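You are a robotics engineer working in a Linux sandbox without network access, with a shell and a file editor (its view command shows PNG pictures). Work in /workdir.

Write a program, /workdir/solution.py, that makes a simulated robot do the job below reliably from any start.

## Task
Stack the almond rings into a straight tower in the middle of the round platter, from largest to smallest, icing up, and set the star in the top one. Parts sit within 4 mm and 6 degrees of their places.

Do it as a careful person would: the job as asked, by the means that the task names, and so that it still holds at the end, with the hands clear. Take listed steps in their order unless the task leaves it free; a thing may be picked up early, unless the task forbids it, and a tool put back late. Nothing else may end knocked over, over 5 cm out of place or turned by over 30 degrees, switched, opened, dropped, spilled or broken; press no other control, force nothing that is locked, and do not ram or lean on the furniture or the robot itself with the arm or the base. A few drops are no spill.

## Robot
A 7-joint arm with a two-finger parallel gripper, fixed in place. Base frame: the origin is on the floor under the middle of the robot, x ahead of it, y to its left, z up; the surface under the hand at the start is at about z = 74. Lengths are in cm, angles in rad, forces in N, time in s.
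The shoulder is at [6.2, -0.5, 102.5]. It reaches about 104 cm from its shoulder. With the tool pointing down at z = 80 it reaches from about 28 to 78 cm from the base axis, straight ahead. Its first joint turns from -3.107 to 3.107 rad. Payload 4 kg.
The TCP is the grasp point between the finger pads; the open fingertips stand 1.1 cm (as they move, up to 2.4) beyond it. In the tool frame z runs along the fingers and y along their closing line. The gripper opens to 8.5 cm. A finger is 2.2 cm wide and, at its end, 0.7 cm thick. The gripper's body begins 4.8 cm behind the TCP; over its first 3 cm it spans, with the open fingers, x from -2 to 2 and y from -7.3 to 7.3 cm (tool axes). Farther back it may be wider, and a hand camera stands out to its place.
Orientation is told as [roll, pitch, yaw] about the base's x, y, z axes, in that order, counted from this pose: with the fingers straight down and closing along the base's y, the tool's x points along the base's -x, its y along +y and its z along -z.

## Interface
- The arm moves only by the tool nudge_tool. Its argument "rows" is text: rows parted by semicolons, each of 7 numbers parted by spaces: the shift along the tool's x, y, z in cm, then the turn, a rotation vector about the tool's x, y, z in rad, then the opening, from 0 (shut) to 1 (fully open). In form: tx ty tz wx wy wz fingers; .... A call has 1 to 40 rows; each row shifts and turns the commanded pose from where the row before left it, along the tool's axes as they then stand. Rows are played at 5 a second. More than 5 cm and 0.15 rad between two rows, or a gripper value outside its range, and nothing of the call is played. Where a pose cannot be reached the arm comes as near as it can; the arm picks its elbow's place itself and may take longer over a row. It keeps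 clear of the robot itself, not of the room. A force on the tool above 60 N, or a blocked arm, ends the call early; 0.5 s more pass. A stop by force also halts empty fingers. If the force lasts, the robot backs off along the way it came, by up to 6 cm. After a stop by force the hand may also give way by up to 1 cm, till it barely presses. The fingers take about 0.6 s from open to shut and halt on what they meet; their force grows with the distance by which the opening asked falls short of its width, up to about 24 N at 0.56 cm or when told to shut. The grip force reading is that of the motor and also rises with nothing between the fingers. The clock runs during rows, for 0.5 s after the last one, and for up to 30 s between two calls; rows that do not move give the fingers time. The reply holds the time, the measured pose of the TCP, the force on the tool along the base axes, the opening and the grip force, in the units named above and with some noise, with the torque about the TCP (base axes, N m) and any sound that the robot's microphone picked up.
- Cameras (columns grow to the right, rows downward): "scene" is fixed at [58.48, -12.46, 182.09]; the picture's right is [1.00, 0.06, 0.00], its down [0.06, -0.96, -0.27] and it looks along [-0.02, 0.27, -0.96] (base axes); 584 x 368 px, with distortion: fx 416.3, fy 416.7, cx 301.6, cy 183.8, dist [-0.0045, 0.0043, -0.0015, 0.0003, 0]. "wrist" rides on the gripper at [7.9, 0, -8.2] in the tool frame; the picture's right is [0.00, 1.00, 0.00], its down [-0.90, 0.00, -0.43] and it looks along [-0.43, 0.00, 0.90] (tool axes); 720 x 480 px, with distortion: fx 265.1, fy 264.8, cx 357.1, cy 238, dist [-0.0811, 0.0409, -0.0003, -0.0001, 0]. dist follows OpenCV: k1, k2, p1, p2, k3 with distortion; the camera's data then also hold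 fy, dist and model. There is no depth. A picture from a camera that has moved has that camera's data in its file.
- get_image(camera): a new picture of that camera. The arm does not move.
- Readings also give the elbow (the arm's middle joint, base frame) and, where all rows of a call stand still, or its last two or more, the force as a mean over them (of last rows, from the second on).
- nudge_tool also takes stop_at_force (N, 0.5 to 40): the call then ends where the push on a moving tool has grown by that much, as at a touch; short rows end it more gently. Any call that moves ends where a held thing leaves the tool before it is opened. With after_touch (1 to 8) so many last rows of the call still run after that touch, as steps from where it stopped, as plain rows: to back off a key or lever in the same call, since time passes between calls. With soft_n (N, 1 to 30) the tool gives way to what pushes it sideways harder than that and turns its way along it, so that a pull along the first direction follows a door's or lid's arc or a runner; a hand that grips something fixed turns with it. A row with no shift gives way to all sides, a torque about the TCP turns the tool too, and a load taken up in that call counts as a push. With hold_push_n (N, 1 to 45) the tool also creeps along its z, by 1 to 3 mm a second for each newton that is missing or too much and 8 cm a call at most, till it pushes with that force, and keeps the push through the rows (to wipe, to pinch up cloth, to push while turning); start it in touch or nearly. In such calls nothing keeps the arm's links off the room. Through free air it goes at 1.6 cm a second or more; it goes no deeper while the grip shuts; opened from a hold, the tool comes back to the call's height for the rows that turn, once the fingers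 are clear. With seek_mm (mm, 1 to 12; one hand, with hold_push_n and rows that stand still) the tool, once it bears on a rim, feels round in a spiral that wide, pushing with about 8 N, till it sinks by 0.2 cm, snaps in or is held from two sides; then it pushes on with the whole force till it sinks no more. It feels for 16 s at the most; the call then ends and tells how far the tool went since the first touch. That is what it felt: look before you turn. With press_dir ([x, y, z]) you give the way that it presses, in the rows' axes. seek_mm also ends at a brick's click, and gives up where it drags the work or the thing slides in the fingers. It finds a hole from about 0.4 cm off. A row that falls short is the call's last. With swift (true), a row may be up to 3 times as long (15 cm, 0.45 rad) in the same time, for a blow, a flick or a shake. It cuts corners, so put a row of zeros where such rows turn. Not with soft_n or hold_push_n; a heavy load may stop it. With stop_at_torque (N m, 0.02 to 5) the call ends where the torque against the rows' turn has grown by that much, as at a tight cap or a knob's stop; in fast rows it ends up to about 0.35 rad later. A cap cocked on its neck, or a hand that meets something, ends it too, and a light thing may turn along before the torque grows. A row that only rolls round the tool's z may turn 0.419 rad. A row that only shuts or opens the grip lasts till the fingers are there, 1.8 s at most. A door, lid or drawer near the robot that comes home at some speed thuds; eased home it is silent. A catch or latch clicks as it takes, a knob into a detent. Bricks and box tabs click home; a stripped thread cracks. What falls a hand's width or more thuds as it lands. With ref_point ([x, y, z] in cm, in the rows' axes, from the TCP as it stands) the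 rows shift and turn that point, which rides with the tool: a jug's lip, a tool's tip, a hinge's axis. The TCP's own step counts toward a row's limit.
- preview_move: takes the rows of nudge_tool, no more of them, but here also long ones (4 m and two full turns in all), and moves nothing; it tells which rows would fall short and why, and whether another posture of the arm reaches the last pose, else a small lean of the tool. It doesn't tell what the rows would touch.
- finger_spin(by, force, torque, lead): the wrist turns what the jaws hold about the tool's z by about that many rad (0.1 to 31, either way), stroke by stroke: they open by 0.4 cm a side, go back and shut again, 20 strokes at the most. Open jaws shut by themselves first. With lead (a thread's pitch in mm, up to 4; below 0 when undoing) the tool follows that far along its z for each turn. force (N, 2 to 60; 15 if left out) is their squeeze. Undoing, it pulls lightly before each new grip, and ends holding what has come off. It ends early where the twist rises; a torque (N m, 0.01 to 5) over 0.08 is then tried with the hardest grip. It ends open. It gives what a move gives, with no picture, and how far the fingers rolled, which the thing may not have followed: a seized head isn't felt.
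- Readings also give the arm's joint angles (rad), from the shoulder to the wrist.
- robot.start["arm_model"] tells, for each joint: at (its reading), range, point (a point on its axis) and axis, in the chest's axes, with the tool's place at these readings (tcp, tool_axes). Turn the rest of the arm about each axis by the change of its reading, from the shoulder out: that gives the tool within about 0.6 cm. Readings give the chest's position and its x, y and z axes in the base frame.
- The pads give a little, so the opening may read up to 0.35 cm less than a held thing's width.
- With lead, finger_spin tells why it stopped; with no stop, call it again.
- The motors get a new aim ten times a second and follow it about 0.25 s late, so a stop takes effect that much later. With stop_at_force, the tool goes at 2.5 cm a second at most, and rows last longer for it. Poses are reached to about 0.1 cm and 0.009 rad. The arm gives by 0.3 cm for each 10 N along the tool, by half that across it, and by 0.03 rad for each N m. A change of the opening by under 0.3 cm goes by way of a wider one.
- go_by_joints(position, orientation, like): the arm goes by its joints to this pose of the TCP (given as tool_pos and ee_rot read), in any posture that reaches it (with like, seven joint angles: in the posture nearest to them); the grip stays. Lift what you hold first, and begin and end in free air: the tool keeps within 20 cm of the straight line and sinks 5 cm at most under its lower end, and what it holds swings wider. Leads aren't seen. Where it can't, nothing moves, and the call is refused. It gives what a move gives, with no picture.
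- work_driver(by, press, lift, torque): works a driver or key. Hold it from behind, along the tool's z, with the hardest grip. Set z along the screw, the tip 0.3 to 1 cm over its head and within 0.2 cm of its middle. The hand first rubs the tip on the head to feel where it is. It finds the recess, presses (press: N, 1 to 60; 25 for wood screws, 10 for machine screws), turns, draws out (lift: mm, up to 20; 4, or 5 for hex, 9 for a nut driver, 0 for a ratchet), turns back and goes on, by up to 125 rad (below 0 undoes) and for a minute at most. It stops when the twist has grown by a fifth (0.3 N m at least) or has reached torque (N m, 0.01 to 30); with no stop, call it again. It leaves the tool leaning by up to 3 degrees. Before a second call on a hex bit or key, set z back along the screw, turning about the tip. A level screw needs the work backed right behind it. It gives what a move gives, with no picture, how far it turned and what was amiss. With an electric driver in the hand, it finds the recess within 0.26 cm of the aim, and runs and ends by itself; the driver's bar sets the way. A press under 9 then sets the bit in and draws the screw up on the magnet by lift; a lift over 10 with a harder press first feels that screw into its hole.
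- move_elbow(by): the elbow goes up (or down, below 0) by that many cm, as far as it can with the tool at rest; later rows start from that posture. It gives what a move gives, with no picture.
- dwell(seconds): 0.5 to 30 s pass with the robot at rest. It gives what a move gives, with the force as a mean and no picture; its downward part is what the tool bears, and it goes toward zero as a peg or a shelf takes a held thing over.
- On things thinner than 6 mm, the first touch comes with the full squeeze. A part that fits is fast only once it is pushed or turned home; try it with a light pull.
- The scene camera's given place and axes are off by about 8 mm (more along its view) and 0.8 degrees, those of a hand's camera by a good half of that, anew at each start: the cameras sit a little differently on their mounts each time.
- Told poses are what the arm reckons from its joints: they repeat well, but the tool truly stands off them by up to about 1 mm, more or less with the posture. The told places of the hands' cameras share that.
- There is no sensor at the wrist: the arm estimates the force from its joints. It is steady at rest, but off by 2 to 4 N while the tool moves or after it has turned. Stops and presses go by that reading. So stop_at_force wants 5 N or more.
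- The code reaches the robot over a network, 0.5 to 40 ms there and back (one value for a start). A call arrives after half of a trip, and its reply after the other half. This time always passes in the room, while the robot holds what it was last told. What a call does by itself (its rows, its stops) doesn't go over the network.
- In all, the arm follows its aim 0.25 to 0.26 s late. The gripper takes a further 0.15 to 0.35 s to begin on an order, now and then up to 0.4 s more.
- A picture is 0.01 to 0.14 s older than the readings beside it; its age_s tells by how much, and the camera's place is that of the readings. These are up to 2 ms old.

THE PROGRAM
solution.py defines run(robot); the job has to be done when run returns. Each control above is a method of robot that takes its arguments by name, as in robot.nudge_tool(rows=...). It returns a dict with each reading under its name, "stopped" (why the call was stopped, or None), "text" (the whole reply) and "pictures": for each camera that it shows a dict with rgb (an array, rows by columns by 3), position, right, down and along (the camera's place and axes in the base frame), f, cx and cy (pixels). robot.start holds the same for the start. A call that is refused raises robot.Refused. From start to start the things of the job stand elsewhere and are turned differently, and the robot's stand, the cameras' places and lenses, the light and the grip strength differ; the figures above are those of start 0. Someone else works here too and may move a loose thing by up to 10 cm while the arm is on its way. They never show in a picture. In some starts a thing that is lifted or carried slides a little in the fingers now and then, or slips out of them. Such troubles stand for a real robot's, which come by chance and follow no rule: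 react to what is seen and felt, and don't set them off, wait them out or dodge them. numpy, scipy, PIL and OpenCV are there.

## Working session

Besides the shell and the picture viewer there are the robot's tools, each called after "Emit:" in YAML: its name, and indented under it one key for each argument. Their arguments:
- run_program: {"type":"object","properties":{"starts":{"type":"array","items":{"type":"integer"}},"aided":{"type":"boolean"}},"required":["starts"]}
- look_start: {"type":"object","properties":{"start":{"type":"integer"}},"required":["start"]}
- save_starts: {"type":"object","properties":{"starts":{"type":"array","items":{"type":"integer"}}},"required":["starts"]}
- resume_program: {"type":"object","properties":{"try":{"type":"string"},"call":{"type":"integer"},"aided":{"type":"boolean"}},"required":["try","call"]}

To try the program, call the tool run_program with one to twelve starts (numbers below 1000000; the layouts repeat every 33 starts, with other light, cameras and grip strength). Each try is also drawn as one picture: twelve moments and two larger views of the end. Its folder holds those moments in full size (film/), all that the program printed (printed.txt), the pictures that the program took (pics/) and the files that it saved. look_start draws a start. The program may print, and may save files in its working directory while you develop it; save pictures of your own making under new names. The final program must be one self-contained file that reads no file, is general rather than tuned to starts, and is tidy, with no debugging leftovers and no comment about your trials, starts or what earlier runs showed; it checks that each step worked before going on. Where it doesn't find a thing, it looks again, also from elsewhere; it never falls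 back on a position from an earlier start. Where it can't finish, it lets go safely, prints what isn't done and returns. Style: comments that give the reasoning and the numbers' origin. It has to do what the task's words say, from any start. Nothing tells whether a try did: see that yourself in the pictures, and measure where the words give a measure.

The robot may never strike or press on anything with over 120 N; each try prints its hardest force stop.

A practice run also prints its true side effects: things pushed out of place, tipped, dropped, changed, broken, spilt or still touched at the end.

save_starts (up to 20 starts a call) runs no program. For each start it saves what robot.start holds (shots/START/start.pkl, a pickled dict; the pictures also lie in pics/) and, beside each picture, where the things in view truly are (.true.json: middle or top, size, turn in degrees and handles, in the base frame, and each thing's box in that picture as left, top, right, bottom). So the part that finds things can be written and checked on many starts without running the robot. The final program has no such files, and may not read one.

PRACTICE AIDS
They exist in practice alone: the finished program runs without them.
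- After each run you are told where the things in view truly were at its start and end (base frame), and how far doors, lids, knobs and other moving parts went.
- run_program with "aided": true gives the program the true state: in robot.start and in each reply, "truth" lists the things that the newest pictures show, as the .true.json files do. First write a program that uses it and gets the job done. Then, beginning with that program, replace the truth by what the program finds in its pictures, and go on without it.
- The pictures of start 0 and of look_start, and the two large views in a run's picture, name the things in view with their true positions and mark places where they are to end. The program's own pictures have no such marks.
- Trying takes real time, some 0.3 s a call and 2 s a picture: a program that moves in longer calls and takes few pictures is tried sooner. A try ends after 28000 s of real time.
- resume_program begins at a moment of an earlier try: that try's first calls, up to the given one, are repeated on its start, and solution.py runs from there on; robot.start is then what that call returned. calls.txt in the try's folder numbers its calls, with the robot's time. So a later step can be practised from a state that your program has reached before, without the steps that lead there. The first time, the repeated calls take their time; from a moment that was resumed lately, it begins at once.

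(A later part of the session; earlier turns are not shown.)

```bash
cd /workdir && ls && wc -l dev/*.py && cat build.sh && cat dev/p1_vision.py
```

```text
__pycache__
build.sh
dev
lay.py
mont.py
pics
runs
shots
solution.py
start0
    88 dev/aided.py
    23 dev/chaos.py
     9 dev/ed.py
    76 dev/harness.py
    32 dev/m0.py
    42 dev/m1.py
    58 dev/m2.py
   704 dev/p1_vision.py
   603 dev/p2_job.py
    12 dev/rp.py
    16 dev/t1.py
    10 dev/t2.py
    21 dev/t3.py
    26 dev/t4.py
    46 dev/t5.py
    25 dev/t6.py
    28 dev/t7.py
    16 dev/t8.py
    14 dev/t9.py
   311 dev/vis.py
  2160 total
#!/bin/bash
cd /workdir
cat dev/p1_vision.py dev/p2_job.py > solution.py
if [ "$1" != final ]; then cat dev/harness.py >> solution.py; fi
if [ "$1" = chaos ]; then cat dev/chaos.py >> solution.py; echo "CHAOS=lambda part,n: $2" >> solution.py; fi
python3 -m py_compile solution.py && wc -l solution.py
"""Stack the almond rings on the platter, largest first, and set the star in the top one.

Everything is measured with the hand camera, which is first calibrated on the platter. A ring is
found by its orange band, then identified and measured by fitting its icing zigzag: that works on
any background, also in the hand and on the tower, and shows that the icing is up. Each part is
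measured just before it is gripped, again in the hand over its place, and once more after letting
go. Lengths are in cm, angles in rad, in the robot's base frame.
"""
import copy
from collections import Counter, namedtuple
from itertools import product

import cv2
import numpy as np
from scipy.optimize import least_squares
from scipy.spatial.transform import Rotation

UP = np.array([0.0, 0.0, 1.0])

# ---- The parts, as measured on them ----

TABLE_Z = 74.0              # from the robot's description; only a first guess, the platter is touched
BOARD_THICK = 1.0
PLATTER_RADIUS, PLATTER_THICK = 9.0, 1.2
# A ring is named by its outer diameter. Its frame is in its middle, with z on the iced side.
RINGS = [round(14.6 - 0.8 * i, 1) for i in range(13)]
RING_WALL, RING_THICK = 1.5, 1.2
# The icing makes this many waves round each ring. Half a wave runs through these five corners,
# given outward and upward from the middle of the wall.
ICING_WAVES = dict(zip(RINGS, [24, 22, 21, 20, 18, 17, 16, 14, 13, 12, 10, 9, 8]))
ICING_OUT = np.array([-0.40, -0.22, 0.54, 0.80, 0.81])
ICING_UP = np.array([0.61, 0.645, 0.605, 0.24, 0.0])
# The star is a flat plate on a round collar with a peg below. Its frame is under the collar, the
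# face that comes to rest on the top ring, with x along the plate and z toward the top point.
STAR = "star"
PEG_RADIUS, PEG_LENGTH = 0.92, 1.2
COLLAR_RADIUS, COLLAR_THICK = 1.84, 0.45
PLATE_MIDDLE, PLATE_OUTER, PLATE_INNER, PLATE_THICK = 2.13, 2.05, 0.98, 0.96
STAR_HEIGHT = PEG_LENGTH + PLATE_MIDDLE + PLATE_OUTER
PARTS = RINGS + [STAR]
# The card with the instructions stands behind the board: its foot from the platter's middle, how
# far it leans back for each cm of height, and how far to either side it may reach.
CARD_FOOT, CARD_SLOPE, CARD_REACH = 14.5, 0.5, 31.0


# ---- Geometry ----

def turn(vector):
    return Rotation.from_rotvec(vector).as_matrix()


def turn_between(first, second):
    """The rotation vector, in base axes, that takes the axes `first` to `second`."""
    return Rotation.from_matrix(second @ first.T).as_rotvec()


def unit(v):
    return v / np.maximum(np.linalg.norm(v, axis=-1, keepdims=True), 1e-9)


def wrap(angle):
    return (angle + np.pi) % (2 * np.pi) - np.pi


def way(angle):
    """Level unit vector(s) with this bearing."""
    return np.stack([np.cos(angle), np.sin(angle), np.zeros_like(angle)], -1)


def circle(count):
    return way(np.linspace(0, 2 * np.pi, count, endpoint=False))


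def level_distance(a, b):
    return np.linalg.norm((a - b)[..., :2], axis=-1)


class Pose:
    """A place p and axes R (as columns)."""

    def __init__(self, p=(0, 0, 0), R=None):
        self.p = np.array(p, float)
        self.R = np.eye(3) if R is None else R

    def __mul__(self, other):
        return Pose(self.place(other.p), self.R @ other.R)

    def inverse(self):
        return Pose(-self.R.T @ self.p, self.R.T)

    def place(self, points):
        return points @ self.R.T + self.p

    def place_balls(self, balls):
        return np.c_[self.place(balls[:, :3]), balls[:, 3]]

    def moved(self, shift, rotation=(0, 0, 0)):
        return Pose(self.p + shift, turn(rotation) @ self.R)

    def tilt(self):
        return np.arccos(np.clip(self.R[2, 2], -1, 1))

    def righting(self):
        """The shortest turn that makes its z point up."""
        return unit(np.cross(self.R[:, 2], UP)) * self.tilt()

    def toward(self, other, share):
        return self.moved(share * (other.p - self.p), share * turn_between(self.R, other.R))


def body_balls(part):
    """Balls that cover a part, as rows of x, y, z and radius in its frame."""
    if part == STAR:
        return np.array([[0, 0, z, PLATE_OUTER] for z in (PLATE_OUTER - PEG_LENGTH, PLATE_MIDDLE)])
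    return np.c_[circle(48) * (part - RING_WALL) / 2, np.full(48, RING_WALL / 2)]


def underside(part, pose):
    """The height of a part's lowest point."""
    if part == STAR:
        return pose.place(np.vstack(STAR_PIECES))[:, 2].min()
    return pose.p[2] - (part - RING_THICK) / 2 * np.sin(pose.tilt()) - RING_THICK / 2


# ---- Pictures ----

def blur(image, sigma):
    return cv2.GaussianBlur(image, (0, 0), sigma)


def disc(size):
    return cv2.getStructuringElement(cv2.MORPH_ELLIPSE, (size, size))


def sample(image, uv):
    """Bilinear values at any array of pixel places; 0 outside the picture."""
    flat = np.clip(uv.reshape(-1, 2), -9, 9000).astype(np.float32)
    # remap wants a map that is shaped like a picture.
    padded = np.vstack([flat, np.zeros((256 - len(flat) % 256, 2), np.float32)]).reshape(-1, 256, 2)
    return cv2.remap(image, padded, None, cv2.INTER_LINEAR).ravel()[:len(flat)].reshape(uv.shape[:-1])


class View:
    """A picture with its camera. Colours are kept as ratios, which change little with the light."""

    def __init__(self, picture, mount, on_hand=True):
        self.lens = picture
        axes = np.array([picture["right"], picture["down"], picture["along"]], float).T
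        self.told = Pose(picture["position"], Rotation.from_matrix(axes).as_matrix())
        self.camera = self.told * mount
        self.rgb = red, green, blue = cv2.split(blur(picture["rgb"].astype(np.float32), 0.6))
        self.orange = (red - blue) / (red + blue + 20)      # rings 0.5, wood 0.25, board 0
        self.redness = (red - green) / (red + green + 20)   # platter's rim 0.5, rings 0.17
        self.gold = (green - blue) / (red + blue + 20)      # star 0.45, rings 0.27, wood 0.15
        # Icing is a light line, at most 4 pixels wide, on dough that has little blue in it.
        self.icing = blur(cv2.morphologyEx(blue, cv2.MORPH_TOPHAT, disc(9)), 0.7) / (blur(red, 2) + 30)
        self.soft_icing = blur(np.minimum(self.icing, 0.25), 1.3)
        self.clear = np.ones_like(red)
        if on_hand:
            # The gripper is the black patch that hangs on the picture's lower edge.
            bright = np.maximum(red, blue)
            dark = (bright < 0.4 * np.median(bright[:len(bright) // 2])) & (self.orange < 0.22)
            labels = cv2.connectedComponents(cv2.morphologyEx(dark.astype(np.uint8), cv2.MORPH_OPEN, disc(3)))[1]
            self.clear -= cv2.dilate(np.isin(labels, labels[-1][labels[-1] > 0]).astype(np.float32), disc(11))

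    def project(self, points):
        local = (points - self.camera.p) @ self.camera.R
        depth = np.maximum(local[..., 2], 1e-3)
        x, y = local[..., 0] / depth, local[..., 1] / depth
        k1, k2, p1, p2, k3 = self.lens.get("dist", np.zeros(5))
        r2 = x * x + y * y
        # Far outside the picture the lens polynomial means nothing and could fold back into it.
        capped = np.minimum(r2, 4.0)
        gain = 1 + capped * (k1 + capped * (k2 + capped * k3))
        u = x * gain + 2 * p1 * x * y + p2 * (r2 + 2 * x * x)
        v = y * gain + 2 * p2 * x * y + p1 * (r2 + 2 * y * y)
        f = self.lens["f"]
        return np.stack([f * u + self.lens["cx"], self.lens.get("fy", f) * v + self.lens["cy"]], -1)

    def sees(self, points):
        return sample(self.clear, self.project(points)) > 0.99

    def across(self, points, tangents):
        """Pixels of points on a curve, and the directions square to the curve there."""
        uv = self.project(points)
        return uv, unit(self.project(points + 0.01 * tangents) - uv)[:, ::-1] * [1, -1]

    def pixels_per_cm(self, point):
        return self.lens["f"] / max((point - self.camera.p) @ self.camera.R[:, 2], 1.0)

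    def at_height(self, point, z):
        """The point at height z that lies on the same line of sight."""
        sight = point - self.camera.p
        return point + sight * (z - point[2]) / sight[2]

    def looks_at(self, z):
        return self.at_height(self.camera.p + self.camera.R[:, 2], z)

    def plan(self, z, half, step):
        """A level grid at height z round the place looked at, and its pixels: a view from above."""
        middle = self.looks_at(z)
        ticks = np.arange(-half, half + step / 2, step)
        x, y = np.meshgrid(middle[0] + ticks, middle[1] + ticks)
        grid = np.stack([x, y, np.full_like(x, z)], -1)
        return grid, self.project(grid)

    def without(self, balls):
        """This view with the pixels struck out that these balls cover."""
        other = copy.copy(self)
        other.clear = self.clear.copy()
        for ball, (u, v) in zip(balls, np.clip(self.project(balls[:, :3]), -9000, 9000)):
            # 1.3: the wide lens stretches things that lie off its axis.
            cv2.circle(other.clear, (int(u), int(v)), int(1.3 * ball[3] * self.pixels_per_cm(ball[:3])), 0, -1)
        return other


def band_mean(image, shown, inner, outer, step):
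    """For each cell of a plan: the mean over a round band about it, and the share of it in sight."""
    ticks = np.arange(-int(outer / step) - 1, int(outer / step) + 2) * step
    radius = np.hypot(*np.meshgrid(ticks, ticks))
    band = np.clip(np.minimum(radius - inner, outer - radius) / step + 0.5, 0, 1).astype(np.float32)
    band /= band.sum()
    total, share = (cv2.filter2D(a, -1, band, borderType=cv2.BORDER_CONSTANT) for a in (image * shown, shown))
    return total / np.maximum(share, 0.05), share


def best_cells(score, grid, least, count, apart):
    """Up to `count` (score, point) at the peaks of a plan's score."""
    score, found = score.copy(), []
    while len(found) < count and score.max() > least:
        cell = np.unravel_index(score.argmax(), score.shape)
        found.append((score[cell], grid[cell]))
        score[level_distance(grid, grid[cell]) < apart] = -1
    return found


# ---- Fitting a model to a picture ----

# match: share of the model's line in sight that the picture bears out. seen: share in sight.
Fit = namedtuple("Fit", "pose match seen")
NO_FIT = Fit(None, 0.0, 0.0)
# From close by, the right ring matches 0.85 to 1; the next size or a chance pattern stays near 0.6.
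SURE, LIKELY = 0.88, 0.77
# The star's outline is partly lost against shadows and wood, and from afar it is small.
STAR_LIKELY, STAR_POSSIBLE = 0.58, 0.45
# How firmly a fit keeps to its start (squared pixels per squared cm or rad): x, y, z, two tilts, yaw.
FREE = np.array([2, 2, 2, 50, 50, 50.0])
RESTING = np.array([2, 2, 1e4, 1e5, 1e5, 50])
PINCHED = np.array([300, 300, 2, 5e3, 5e3, 1e4])    # between the pads a thing can mainly slide down


def peaks(profiles, offsets):
    """Place and height of each row's peak, to a fraction of a step; height 0 if it is at an end."""
    best = profiles.argmax(1)
    i = np.clip(best, 1, len(offsets) - 2)
    a, b, c = (profiles[np.arange(len(i)), i + k] for k in (-1, 0, 1))
    fraction = np.clip(0.5 * (a - c) / np.minimum(a - 2 * b + c, -1e-9), -1, 1)
    return offsets[i] + fraction * (offsets[1] - offsets[0]), np.where(best == i, b, 0)


def fall_across(image, uv, normal, offsets, half):
    """How much the image drops outward over 2 * half pixels, at offsets along each normal."""
    line = uv[:, None] + offsets[:, None] * normal[:, None]
    return sample(image, line - half * normal[:, None]) - sample(image, line + half * normal[:, None])


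def adjust(view, pose, points, target, normal, found, span, stiffness):
    """Gauss-Newton steps that bring model points onto the lines found; stray ones count little."""
    start = pose
    for _ in range(4):
        world = pose.place(points)
        uv = view.project(world)
        error = np.sum((target - uv) * normal, 1)
        slope = 1e3 * np.stack([np.sum((view.project(world + 1e-3 * e) - uv) * normal, 1) for e in np.eye(3)], 1)
        jacobian = np.hstack([slope, np.cross(world - pose.p, slope)])
        weighted = jacobian.T * (found / (1 + (3 * error / span) ** 2))
        gone = np.r_[pose.p - start.p, turn_between(start.R, pose.R)]
        step = np.linalg.solve(weighted @ jacobian + np.diag(stiffness), weighted @ error - stiffness * gone)
        pose = pose.moved(step[:3], step[3:])
    return pose, error


def shift_grid(spread):
    """Level shifts, 2 mm apart: from within 1 mm a fit finds its way."""
    ticks = np.arange(-spread, spread + 0.01, 0.2)
    return np.array([[x, y, 0] for x in ticks for y in ticks])


def better(*fits):
    return max(fits, key=lambda fit: fit.match)


def best_fit(ranked, fit, tries):
    """Refine the best-scored (score, pose) pairs until one is beyond doubt."""
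    best = NO_FIT
    for _, pose in sorted(ranked, key=lambda pair: -pair[0])[:tries]:
        best = better(best, fit(pose))
        if best.match > SURE:
            break
    return best


# ---- Rings ----

def icing_line(size):
    """Points along a ring's icing, with the line's direction and the dough's normal at each."""
    k = np.arange(8 * ICING_WAVES[size] + 1)
    corner = np.abs((k + 4) % 8 - 4)
    outward = way(k * 2 * np.pi / k[-1])
    offset = outward * ICING_OUT[corner, None] + UP * ICING_UP[corner, None]
    line = outward * (size - RING_WALL) / 2 + offset

    def two_per_stroke(a):
        return np.concatenate([0.75 * a[:-1] + 0.25 * a[1:], 0.25 * a[:-1] + 0.75 * a[1:]])

    return two_per_stroke(line), np.tile(unit(np.diff(line, axis=0)), (2, 1)), unit(two_per_stroke(offset))


ICING = {size: icing_line(size) for size in RINGS}
FEWEST_POINTS = 25      # about two waves of icing, or a third of the star's outline


def icing_in_sight(view, size, pose):
    points, tangents, normals = ICING[size]
    world = pose.place(points)
    facing = np.sum(unit(view.camera.p - world) * (normals @ pose.R.T), 1) > 0.3
    shown = facing & view.sees(world)
    return points[shown], tangents[shown], shown.sum() / max(facing.sum(), 1)


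def fit_ring(view, size, pose, stiffness=FREE):
    scale = view.pixels_per_cm(pose.p)
    # The strokes lie 6 mm or more apart, so a stroke is sought within 3 mm at the most.
    for reach in (0.3, 0.25, 0.25, 0.18, 0.12, 0.12):
        points, tangents, seen = icing_in_sight(view, size, pose)
< truncated lines 374-456 >
... point, [z - BOARD_THICK, z - 0.2], [0.14]), 0.4, 3)))
            for size, point, fit in doubtful if unclaimed(size, point)]
    for size, fit in sorted(fits, key=lambda pair: -pair[1].match):
        if identified(fit) and unclaimed(size, fit.pose.p):
            found[size] = fit.pose
    return found


def find_ring_on_tower(view, size, seat):
    """The fit of a ring that fell on the tower, flat or tipped into it. No band stands out there."""
    fit = match_ring(view, size, [Pose(seat)], 3.0)
    if not identified(fit):
        fit = match_ring(view, size, askew(view, seat, seat[2] + np.array([-0.4, 0.2, 0.8]), [0.12, 0.25, 0.4]), 2.4, 10)
    return fit


class Bands:
    """Narrow bands of dough in several views, from which all known parts are struck out.

    They show a fallen ring however it lies, also on edge or with its icing down.
    """

    def __init__(self, views, size, z):
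        self.views, self.size, self.z = views, size, z
        self.maps = []
        for view in views:
            scale = view.pixels_per_cm(view.looks_at(z))
            dough = np.maximum(cv2.morphologyEx(view.orange, cv2.MORPH_CLOSE, disc(7)), 0) * view.clear
            band = cv2.morphologyEx(dough, cv2.MORPH_TOPHAT, disc(int(2.5 * RING_WALL * scale) | 1))
            # A ring stands out by 0.15 on wood and by more on the board. The map runs from -0.5 on
            # bare ground to 0.5 along a band's middle, and is 0 where nothing can be told.
            self.maps.append(blur((np.minimum(band / 0.17, 1) - 0.5) * view.clear, 0.3 * scale))

    def support(self, centres, normals):
        """The maps' values round rings with these middles and axes: (view, ring, point)."""
        first = unit(np.cross(normals, [1.0, 0.01, 0.0]))
        plane = np.stack([first, np.cross(normals, first)], 1)
        points = centres[:, None] + circle(32)[:, :2] @ plane * (self.size - RING_WALL) / 2
        return np.array([sample(values, view.project(points)) for view, values in zip(self.views, self.maps)])

    def bear_out(self, pose):
        values = self.support(pose.p[None], pose.R[None, :, 2])
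        return np.mean(values > 0.1) > 0.25 and np.mean(values < -0.1) < 0.08

    def trace(self, ceiling):
        """The pose of a ring below the ceiling that runs along the bands, or None. Its z is either side."""
        rng, radius = np.random.default_rng(0), (self.size - RING_WALL) / 2
        low = self.views[0].looks_at(self.z) - [24, 24, BOARD_THICK]
        points = rng.uniform(low, [low[0] + 48, low[1] + 48, ceiling], (400000, 3))
        values = np.array([sample(values, view.project(points)) for view, values in zip(self.views, self.maps)])
        points = points[(values.max(0) > 0.3) & (values.min(0) > -0.1)]
        if not len(points):
            return None
        # Draw rings at random through these points, then again and again near the best of them.
        normals = unit(rng.normal(size=(60000, 3)) + UP * rng.uniform(0, 4, (60000, 1)))
        centres = rng.choice(points, len(normals)) + radius * unit(np.cross(normals, rng.normal(size=normals.shape)))
        for spread in 0.6 * 0.7 ** np.arange(9):
            above_board = centres[:, 2] - radius * np.hypot(*normals.T[:2]) - self.z
            # It can't be under the table, and of two equal fits the one that rests is meant.
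            score = (self.support(centres, normals).mean((0, 2)) - (above_board < -BOARD_THICK - 0.3)
                     - 0.004 * np.abs(above_board))
            best = np.tile(np.argsort(-score)[:150], 30)
            pose = Pose(centres[best[0]], turn(unit(np.cross(UP, normals[best[0]])) * np.arccos(normals[best[0], 2])))
            centres = centres[best] + rng.normal(0, spread, (len(best), 3))
            normals = unit(normals[best] + rng.normal(0, spread / radius, (len(best), 3)))
        return pose if self.bear_out(pose) else None


def settle_side(views, size, pose):
    """A traced ring's pose with z on its iced side, or None if the views don't tell."""
    sides = [pose, pose * Pose(R=turn([np.pi, 0, 0]))]
    facing = [(view, side) for view in views for side in sides if unit(view.camera.p - side.p) @ side.R[:, 2] > 0.3]
    fits = [match_ring(view, size, [side.moved(0, way(k) * 0.07 * (k > 0)) for k in range(7)], 0.6)
            for view, side in facing]
    iced = better(NO_FIT, *(fit for fit in fits if fit.seen > 0.4))
    if iced.match > LIKELY:
        return iced.pose
    for view, side in facing:
        face = side.place(circle(200) * (size - RING_WALL) / 2 + UP * RING_THICK / 2)
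        face = face[view.sees(face)]
        # Icing would cover a quarter of this circle or more.
        if len(face) > 100 and np.mean(sample(view.icing, view.project(face)) > 0.06) < 0.07:
            return side * Pose(R=turn([np.pi, 0, 0]))
    return None


# ---- The platter ----

RIM = circle(180)


def platter_outline(eye, top):
    """The platter's outline from this eye: the upper edge on the far side, the foot on the near."""
    # Its edges are rounded by 1.6 mm, and its lowest 2 mm are lost in its own shadow.
    rounding, height = 0.16, PLATTER_THICK - 0.2
    middle = top - UP * height / 2 + RIM * (PLATTER_RADIUS - 0.03 - rounding)
    sight = eye - middle
    normal = unit(RIM * sight[:, 2:] - UP * np.sum(sight * RIM, 1)[:, None])
    return middle + UP * np.clip(20 * normal[:, 2:], -1, 1) * (height / 2 - rounding) + normal * rounding


def platter_edges(view, top, reach):
    """Where the red rim ends, within `reach` of the outline: pixels, outward directions, found."""
    points = platter_outline(view.camera.p, top)
    uv, normal = view.across(points, np.cross(UP, RIM))
    normal *= np.sign(np.sum((uv - view.project(top)) * normal, 1))[:, None]
    span = max(reach * view.pixels_per_cm(top), 2.0)
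    offsets = np.arange(-span, span, 0.25)
    line = uv[:, None] + offsets[:, None] * normal[:, None]
    # The edge is placed by a colour difference: a ratio would push it toward the darker side.
    fall = fall_across(view.rgb[0] - view.rgb[1], uv, normal, offsets, 0.75)
    inside, outside = (sample(view.redness, line + k * normal[:, None]) for k in (-1.5, 3))
    board_beyond = sample(view.orange, line + 3 * normal[:, None]) < 0.3
    shift, height = peaks(fall * ((inside > 0.25) & (outside < 0.5 * inside) & board_beyond), offsets)
    return uv + shift[:, None] * normal, normal, (height > 4) & view.sees(points)


def rim_misfit(view, top, edges):
    pixels, normal, found = edges
    return np.sum((view.project(platter_outline(view.camera.p, top)) - pixels) * normal, 1)[found]


def fit_platter(view, top, reaches=(0.6, 0.2), free=2):
    """The middle of the platter's top (free=3: its height too), or None under a fifth of the rim."""
    for reach in reaches:
        edges = platter_edges(view, top, reach)
        if edges[2].mean() < 0.2:
            return None
        result = least_squares(lambda x, t=top, e=edges: rim_misfit(view, t + x @ np.eye(3)[:free], e),
                               np.zeros(free), loss="cauchy", f_scale=1 + 3 * reach)
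        top = top + result.x @ np.eye(3)[:free]
    return top if np.sum(np.abs(result.fun) < 1.0) > 0.2 * len(RIM) else None


def spot_platter(view, z):
    """(score, rough middle) of the best red circle of the platter's size."""
    step = 0.4
    grid, uv = view.plan(z, 70, step)
    shown = sample(view.clear, uv)
    # Red, but neither orange nor brown: in those the green lies well above the blue.
    red = np.clip(sample(view.redness - 1.5 * np.maximum(view.gold, 0), uv), 0, 0.4)
    rim, share = band_mean(red, shown, PLATTER_RADIUS - 0.7, PLATTER_RADIUS + 0.4, step)
    inside = band_mean(red, shown, PLATTER_RADIUS - 3, PLATTER_RADIUS - 1.5, step)[0]
    outside = band_mean(red, shown, PLATTER_RADIUS + 1.5, PLATTER_RADIUS + 3, step)[0]
    return best_cells((rim - inside - outside) * np.clip(share / 0.7, 0, 1), grid, -np.inf, 1, 1)[0]


def find_platter(view, z):
    """The middle of the platter's top, at about height z, or None. The camera may be uncalibrated."""
    top = fit_platter(view, spot_platter(view, z)[1], (1.5, 0.6, 0.2), free=3)
    return top if top is not None and abs(top[2] - z) < 4 else None


def calibrate(views, top):
    """The camera's offset from its told pose and the platter's middle, from views at several turns.

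    The height of the platter's top is given. Also returns the worst view's median misfit (pixels).
    """
    def apply(x):
        mount = Pose(x[:3], turn(x[3:6]))
        for view in views:
            view.camera = view.told * mount
        return mount, top + np.r_[x[6:], 0]

    def misfits(x, edges):
        middle = apply(x)[1]
        return [rim_misfit(view, middle, found) for view, found in zip(views, edges)]

    # The told pose is good to some 5 mm and half a degree.
    doubt = np.array([0.5, 0.5, 0.5, 0.008, 0.008, 0.008])
    x = np.zeros(8)
    for reach in (1.5, 0.6, 0.2):
        middle = apply(x)[1]
        edges = [platter_edges(view, middle, reach) for view in views]
        x = least_squares(lambda y, e=edges: np.concatenate(misfits(y, e) + [y[:6] / doubt]), x,
                          loss="soft_l1", x_scale=np.r_[doubt, 1, 1]).x
    worst = max(np.median(np.abs(m)) if len(m) > len(RIM) / 4 else np.inf for m in misfits(x, edges))
    return (*apply(x), worst)


def board_bearing(view, z, rough):
    """The bearing square to the board's long edges, which are the longest straight lines about."""
    grid, uv = view.plan(z, 35, 0.2)
    rise = np.gradient(blur(sample(view.orange, uv), 1.5))
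    shown = cv2.erode(sample(view.clear, uv), disc(15)) > 0.99
    strong = shown & (np.hypot(*rise) > 0.015)
    points, slope = grid[strong], np.arctan2(rise[0], rise[1])[strong]

    def longest_line(bearing):
        along = points[np.abs(np.sin(slope - bearing)) < 0.2] @ way(bearing)
        return np.bincount(((along - along.min()) / 0.5).astype(int)).max() if len(along) else 0

    return max(rough + np.arange(-0.75, 0.75, 0.01), key=longest_line)


# ---- The star ----

def star_pieces():
    """Corners of the star's convex pieces: peg, collar and five points."""
    def drum(radius, low, high):
        return np.vstack([circle(36) * radius + UP * z for z in (low, high)])

    def point(k):
        corners = [(0, 0), (PLATE_INNER, k - 0.5), (PLATE_OUTER, k), (PLATE_INNER, k + 0.5)]
        return np.array([[r * np.sin(0.4 * np.pi * a), side * PLATE_THICK / 2, PLATE_MIDDLE + r * np.cos(0.4 * np.pi * a)]
                         for r, a in corners for side in (-1, 1)])

    return [drum(PEG_RADIUS, -PEG_LENGTH, 0), drum(COLLAR_RADIUS, 0, COLLAR_THICK)] + [point(k) for k in range(5)]


STAR_PIECES = star_pieces()


def star_outline(view, pose):
    """Points in sight on the star's outline (its own frame), their outward directions, their share."""
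    points, normals, hulls = [], [], []
    for piece in STAR_PIECES:
        uv = view.project(pose.place(piece))
        order = cv2.convexHull(uv.astype(np.float32), returnPoints=False).ravel()
        sides = np.roll(uv[order], -1, 0) - uv[order]
        outward = unit(sides[:, ::-1] * [1, -1])
        hulls.append((outward, np.sum(outward * uv[order], 1)))
        for a, b, length, normal in zip(order, np.roll(order, -1), np.linalg.norm(sides, axis=1), outward):
            count = int(np.clip(length / 2.5, 1, 12))
            points += [piece[a] + (piece[b] - piece[a]) * (k + 0.5) / count for k in range(count)]
            normals += [normal] * count
    points, normals = np.array(points), np.array(normals)
    beyond = view.project(pose.place(points)) + 1.5 * normals
    outer = np.all([(beyond @ outward.T - limit).max(1) > 0 for outward, limit in hulls], 0)
    shown = outer & view.sees(pose.place(points))
    return points[shown], normals[shown], shown.sum() / max(outer.sum(), 1)


def fit_star(view, pose, stiffness):
    scale = view.pixels_per_cm(pose.p)
    for reach in (0.4, 0.3, 0.2, 0.12):
        points, normal, seen = star_outline(view, pose)
        if len(points) < FEWEST_POINTS / 2:
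            return NO_FIT
        span = max(reach * scale, 2.0)
        offsets = np.linspace(-span, span, 25)
        uv = view.project(pose.place(points))
        # The sharpest change of colour among those where the gold ends.
        contrast = np.sqrt(sum(fall_across(channel, uv, normal, offsets, 0.75) ** 2 for channel in view.rgb))
        shift, height = peaks(contrast * np.clip(fall_across(view.gold, uv, normal, offsets, 2) / 0.1, 0, 1), offsets)
        edge = uv + shift[:, None] * normal
        found = (height > 5) & (sample(view.gold, edge - 2 * normal) > 0.27)
        pose, error = adjust(view, pose, points, edge, normal, found, span, stiffness)
    return Fit(pose, np.mean(found & (np.abs(error) < max(0.8, 0.06 * scale))), seen)


def match_star(view, guesses, spread, stiffness, tries=3):
    shifts = shift_grid(spread)
    ranked = []
    for guess in guesses:
        points, normal, _ = star_outline(view, guess)
        if len(points) >= FEWEST_POINTS / 2:
            uv = view.project(guess.place(points) + shifts[:, None])
            scores = (sample(view.gold, uv - 2.5 * normal) - sample(view.gold, uv + 2.5 * normal)).mean(1)
            ranked.append((scores.max(), guess.moved(shifts[scores.argmax()])))
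    return best_fit(ranked, lambda pose: fit_star(view, pose, stiffness), tries)


def measure_star(view, point, floors, maybe_fallen=False):
    """The fit of the star where its collar shows at this point, standing on one of these floors or fallen."""
    spins = [turn(UP * yaw) for yaw in np.arange(12) * np.pi / 12]
    fit = better(*(match_star(view, [Pose(view.at_height(point, z + PEG_LENGTH), spin) for spin in spins], 1.2, RESTING)
                   for z in floors))
    if maybe_fallen and fit.match < LIKELY:
        # It lies on peg and collar (0.92 rad from upright), on collar and points (1.9), or on other things.
        middle = view.at_height(point, np.median(floors) + COLLAR_RADIUS)
        guesses = [Pose(middle, turn(axis * tilt) @ spin) * Pose(-UP * 0.8)
                   for tilt in (0.45, 0.92, 1.45, 1.9) for axis in circle(16) for spin in spins[::3]]
        fallen = match_star(view, guesses, 1.4, FREE, 20)
        fit = better(fit, fit_star(view, fallen.pose, FREE)) if fallen.pose else fit
    return fit


def find_star(view, floors, maybe_fallen=False):
    """The best fit of the star at the most golden spots of the view."""
    step = 0.25
    grid, uv = view.plan(np.median(floors) + PEG_LENGTH + 0.5, 32, step)
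    gold, shown = sample(view.gold, uv), sample(view.clear, uv)
    core, share = band_mean(gold, shown, -1, 1.4, step)
    score = (core - band_mean(gold, shown, 3.0, 4.5, step)[0] / 2) * (share > 0.7)
    return better(NO_FIT, *(measure_star(view, point - UP * 0.5, floors, maybe_fallen)
                            for _, point in best_cells(score, grid, 0.22, 2, 4.0)))
```

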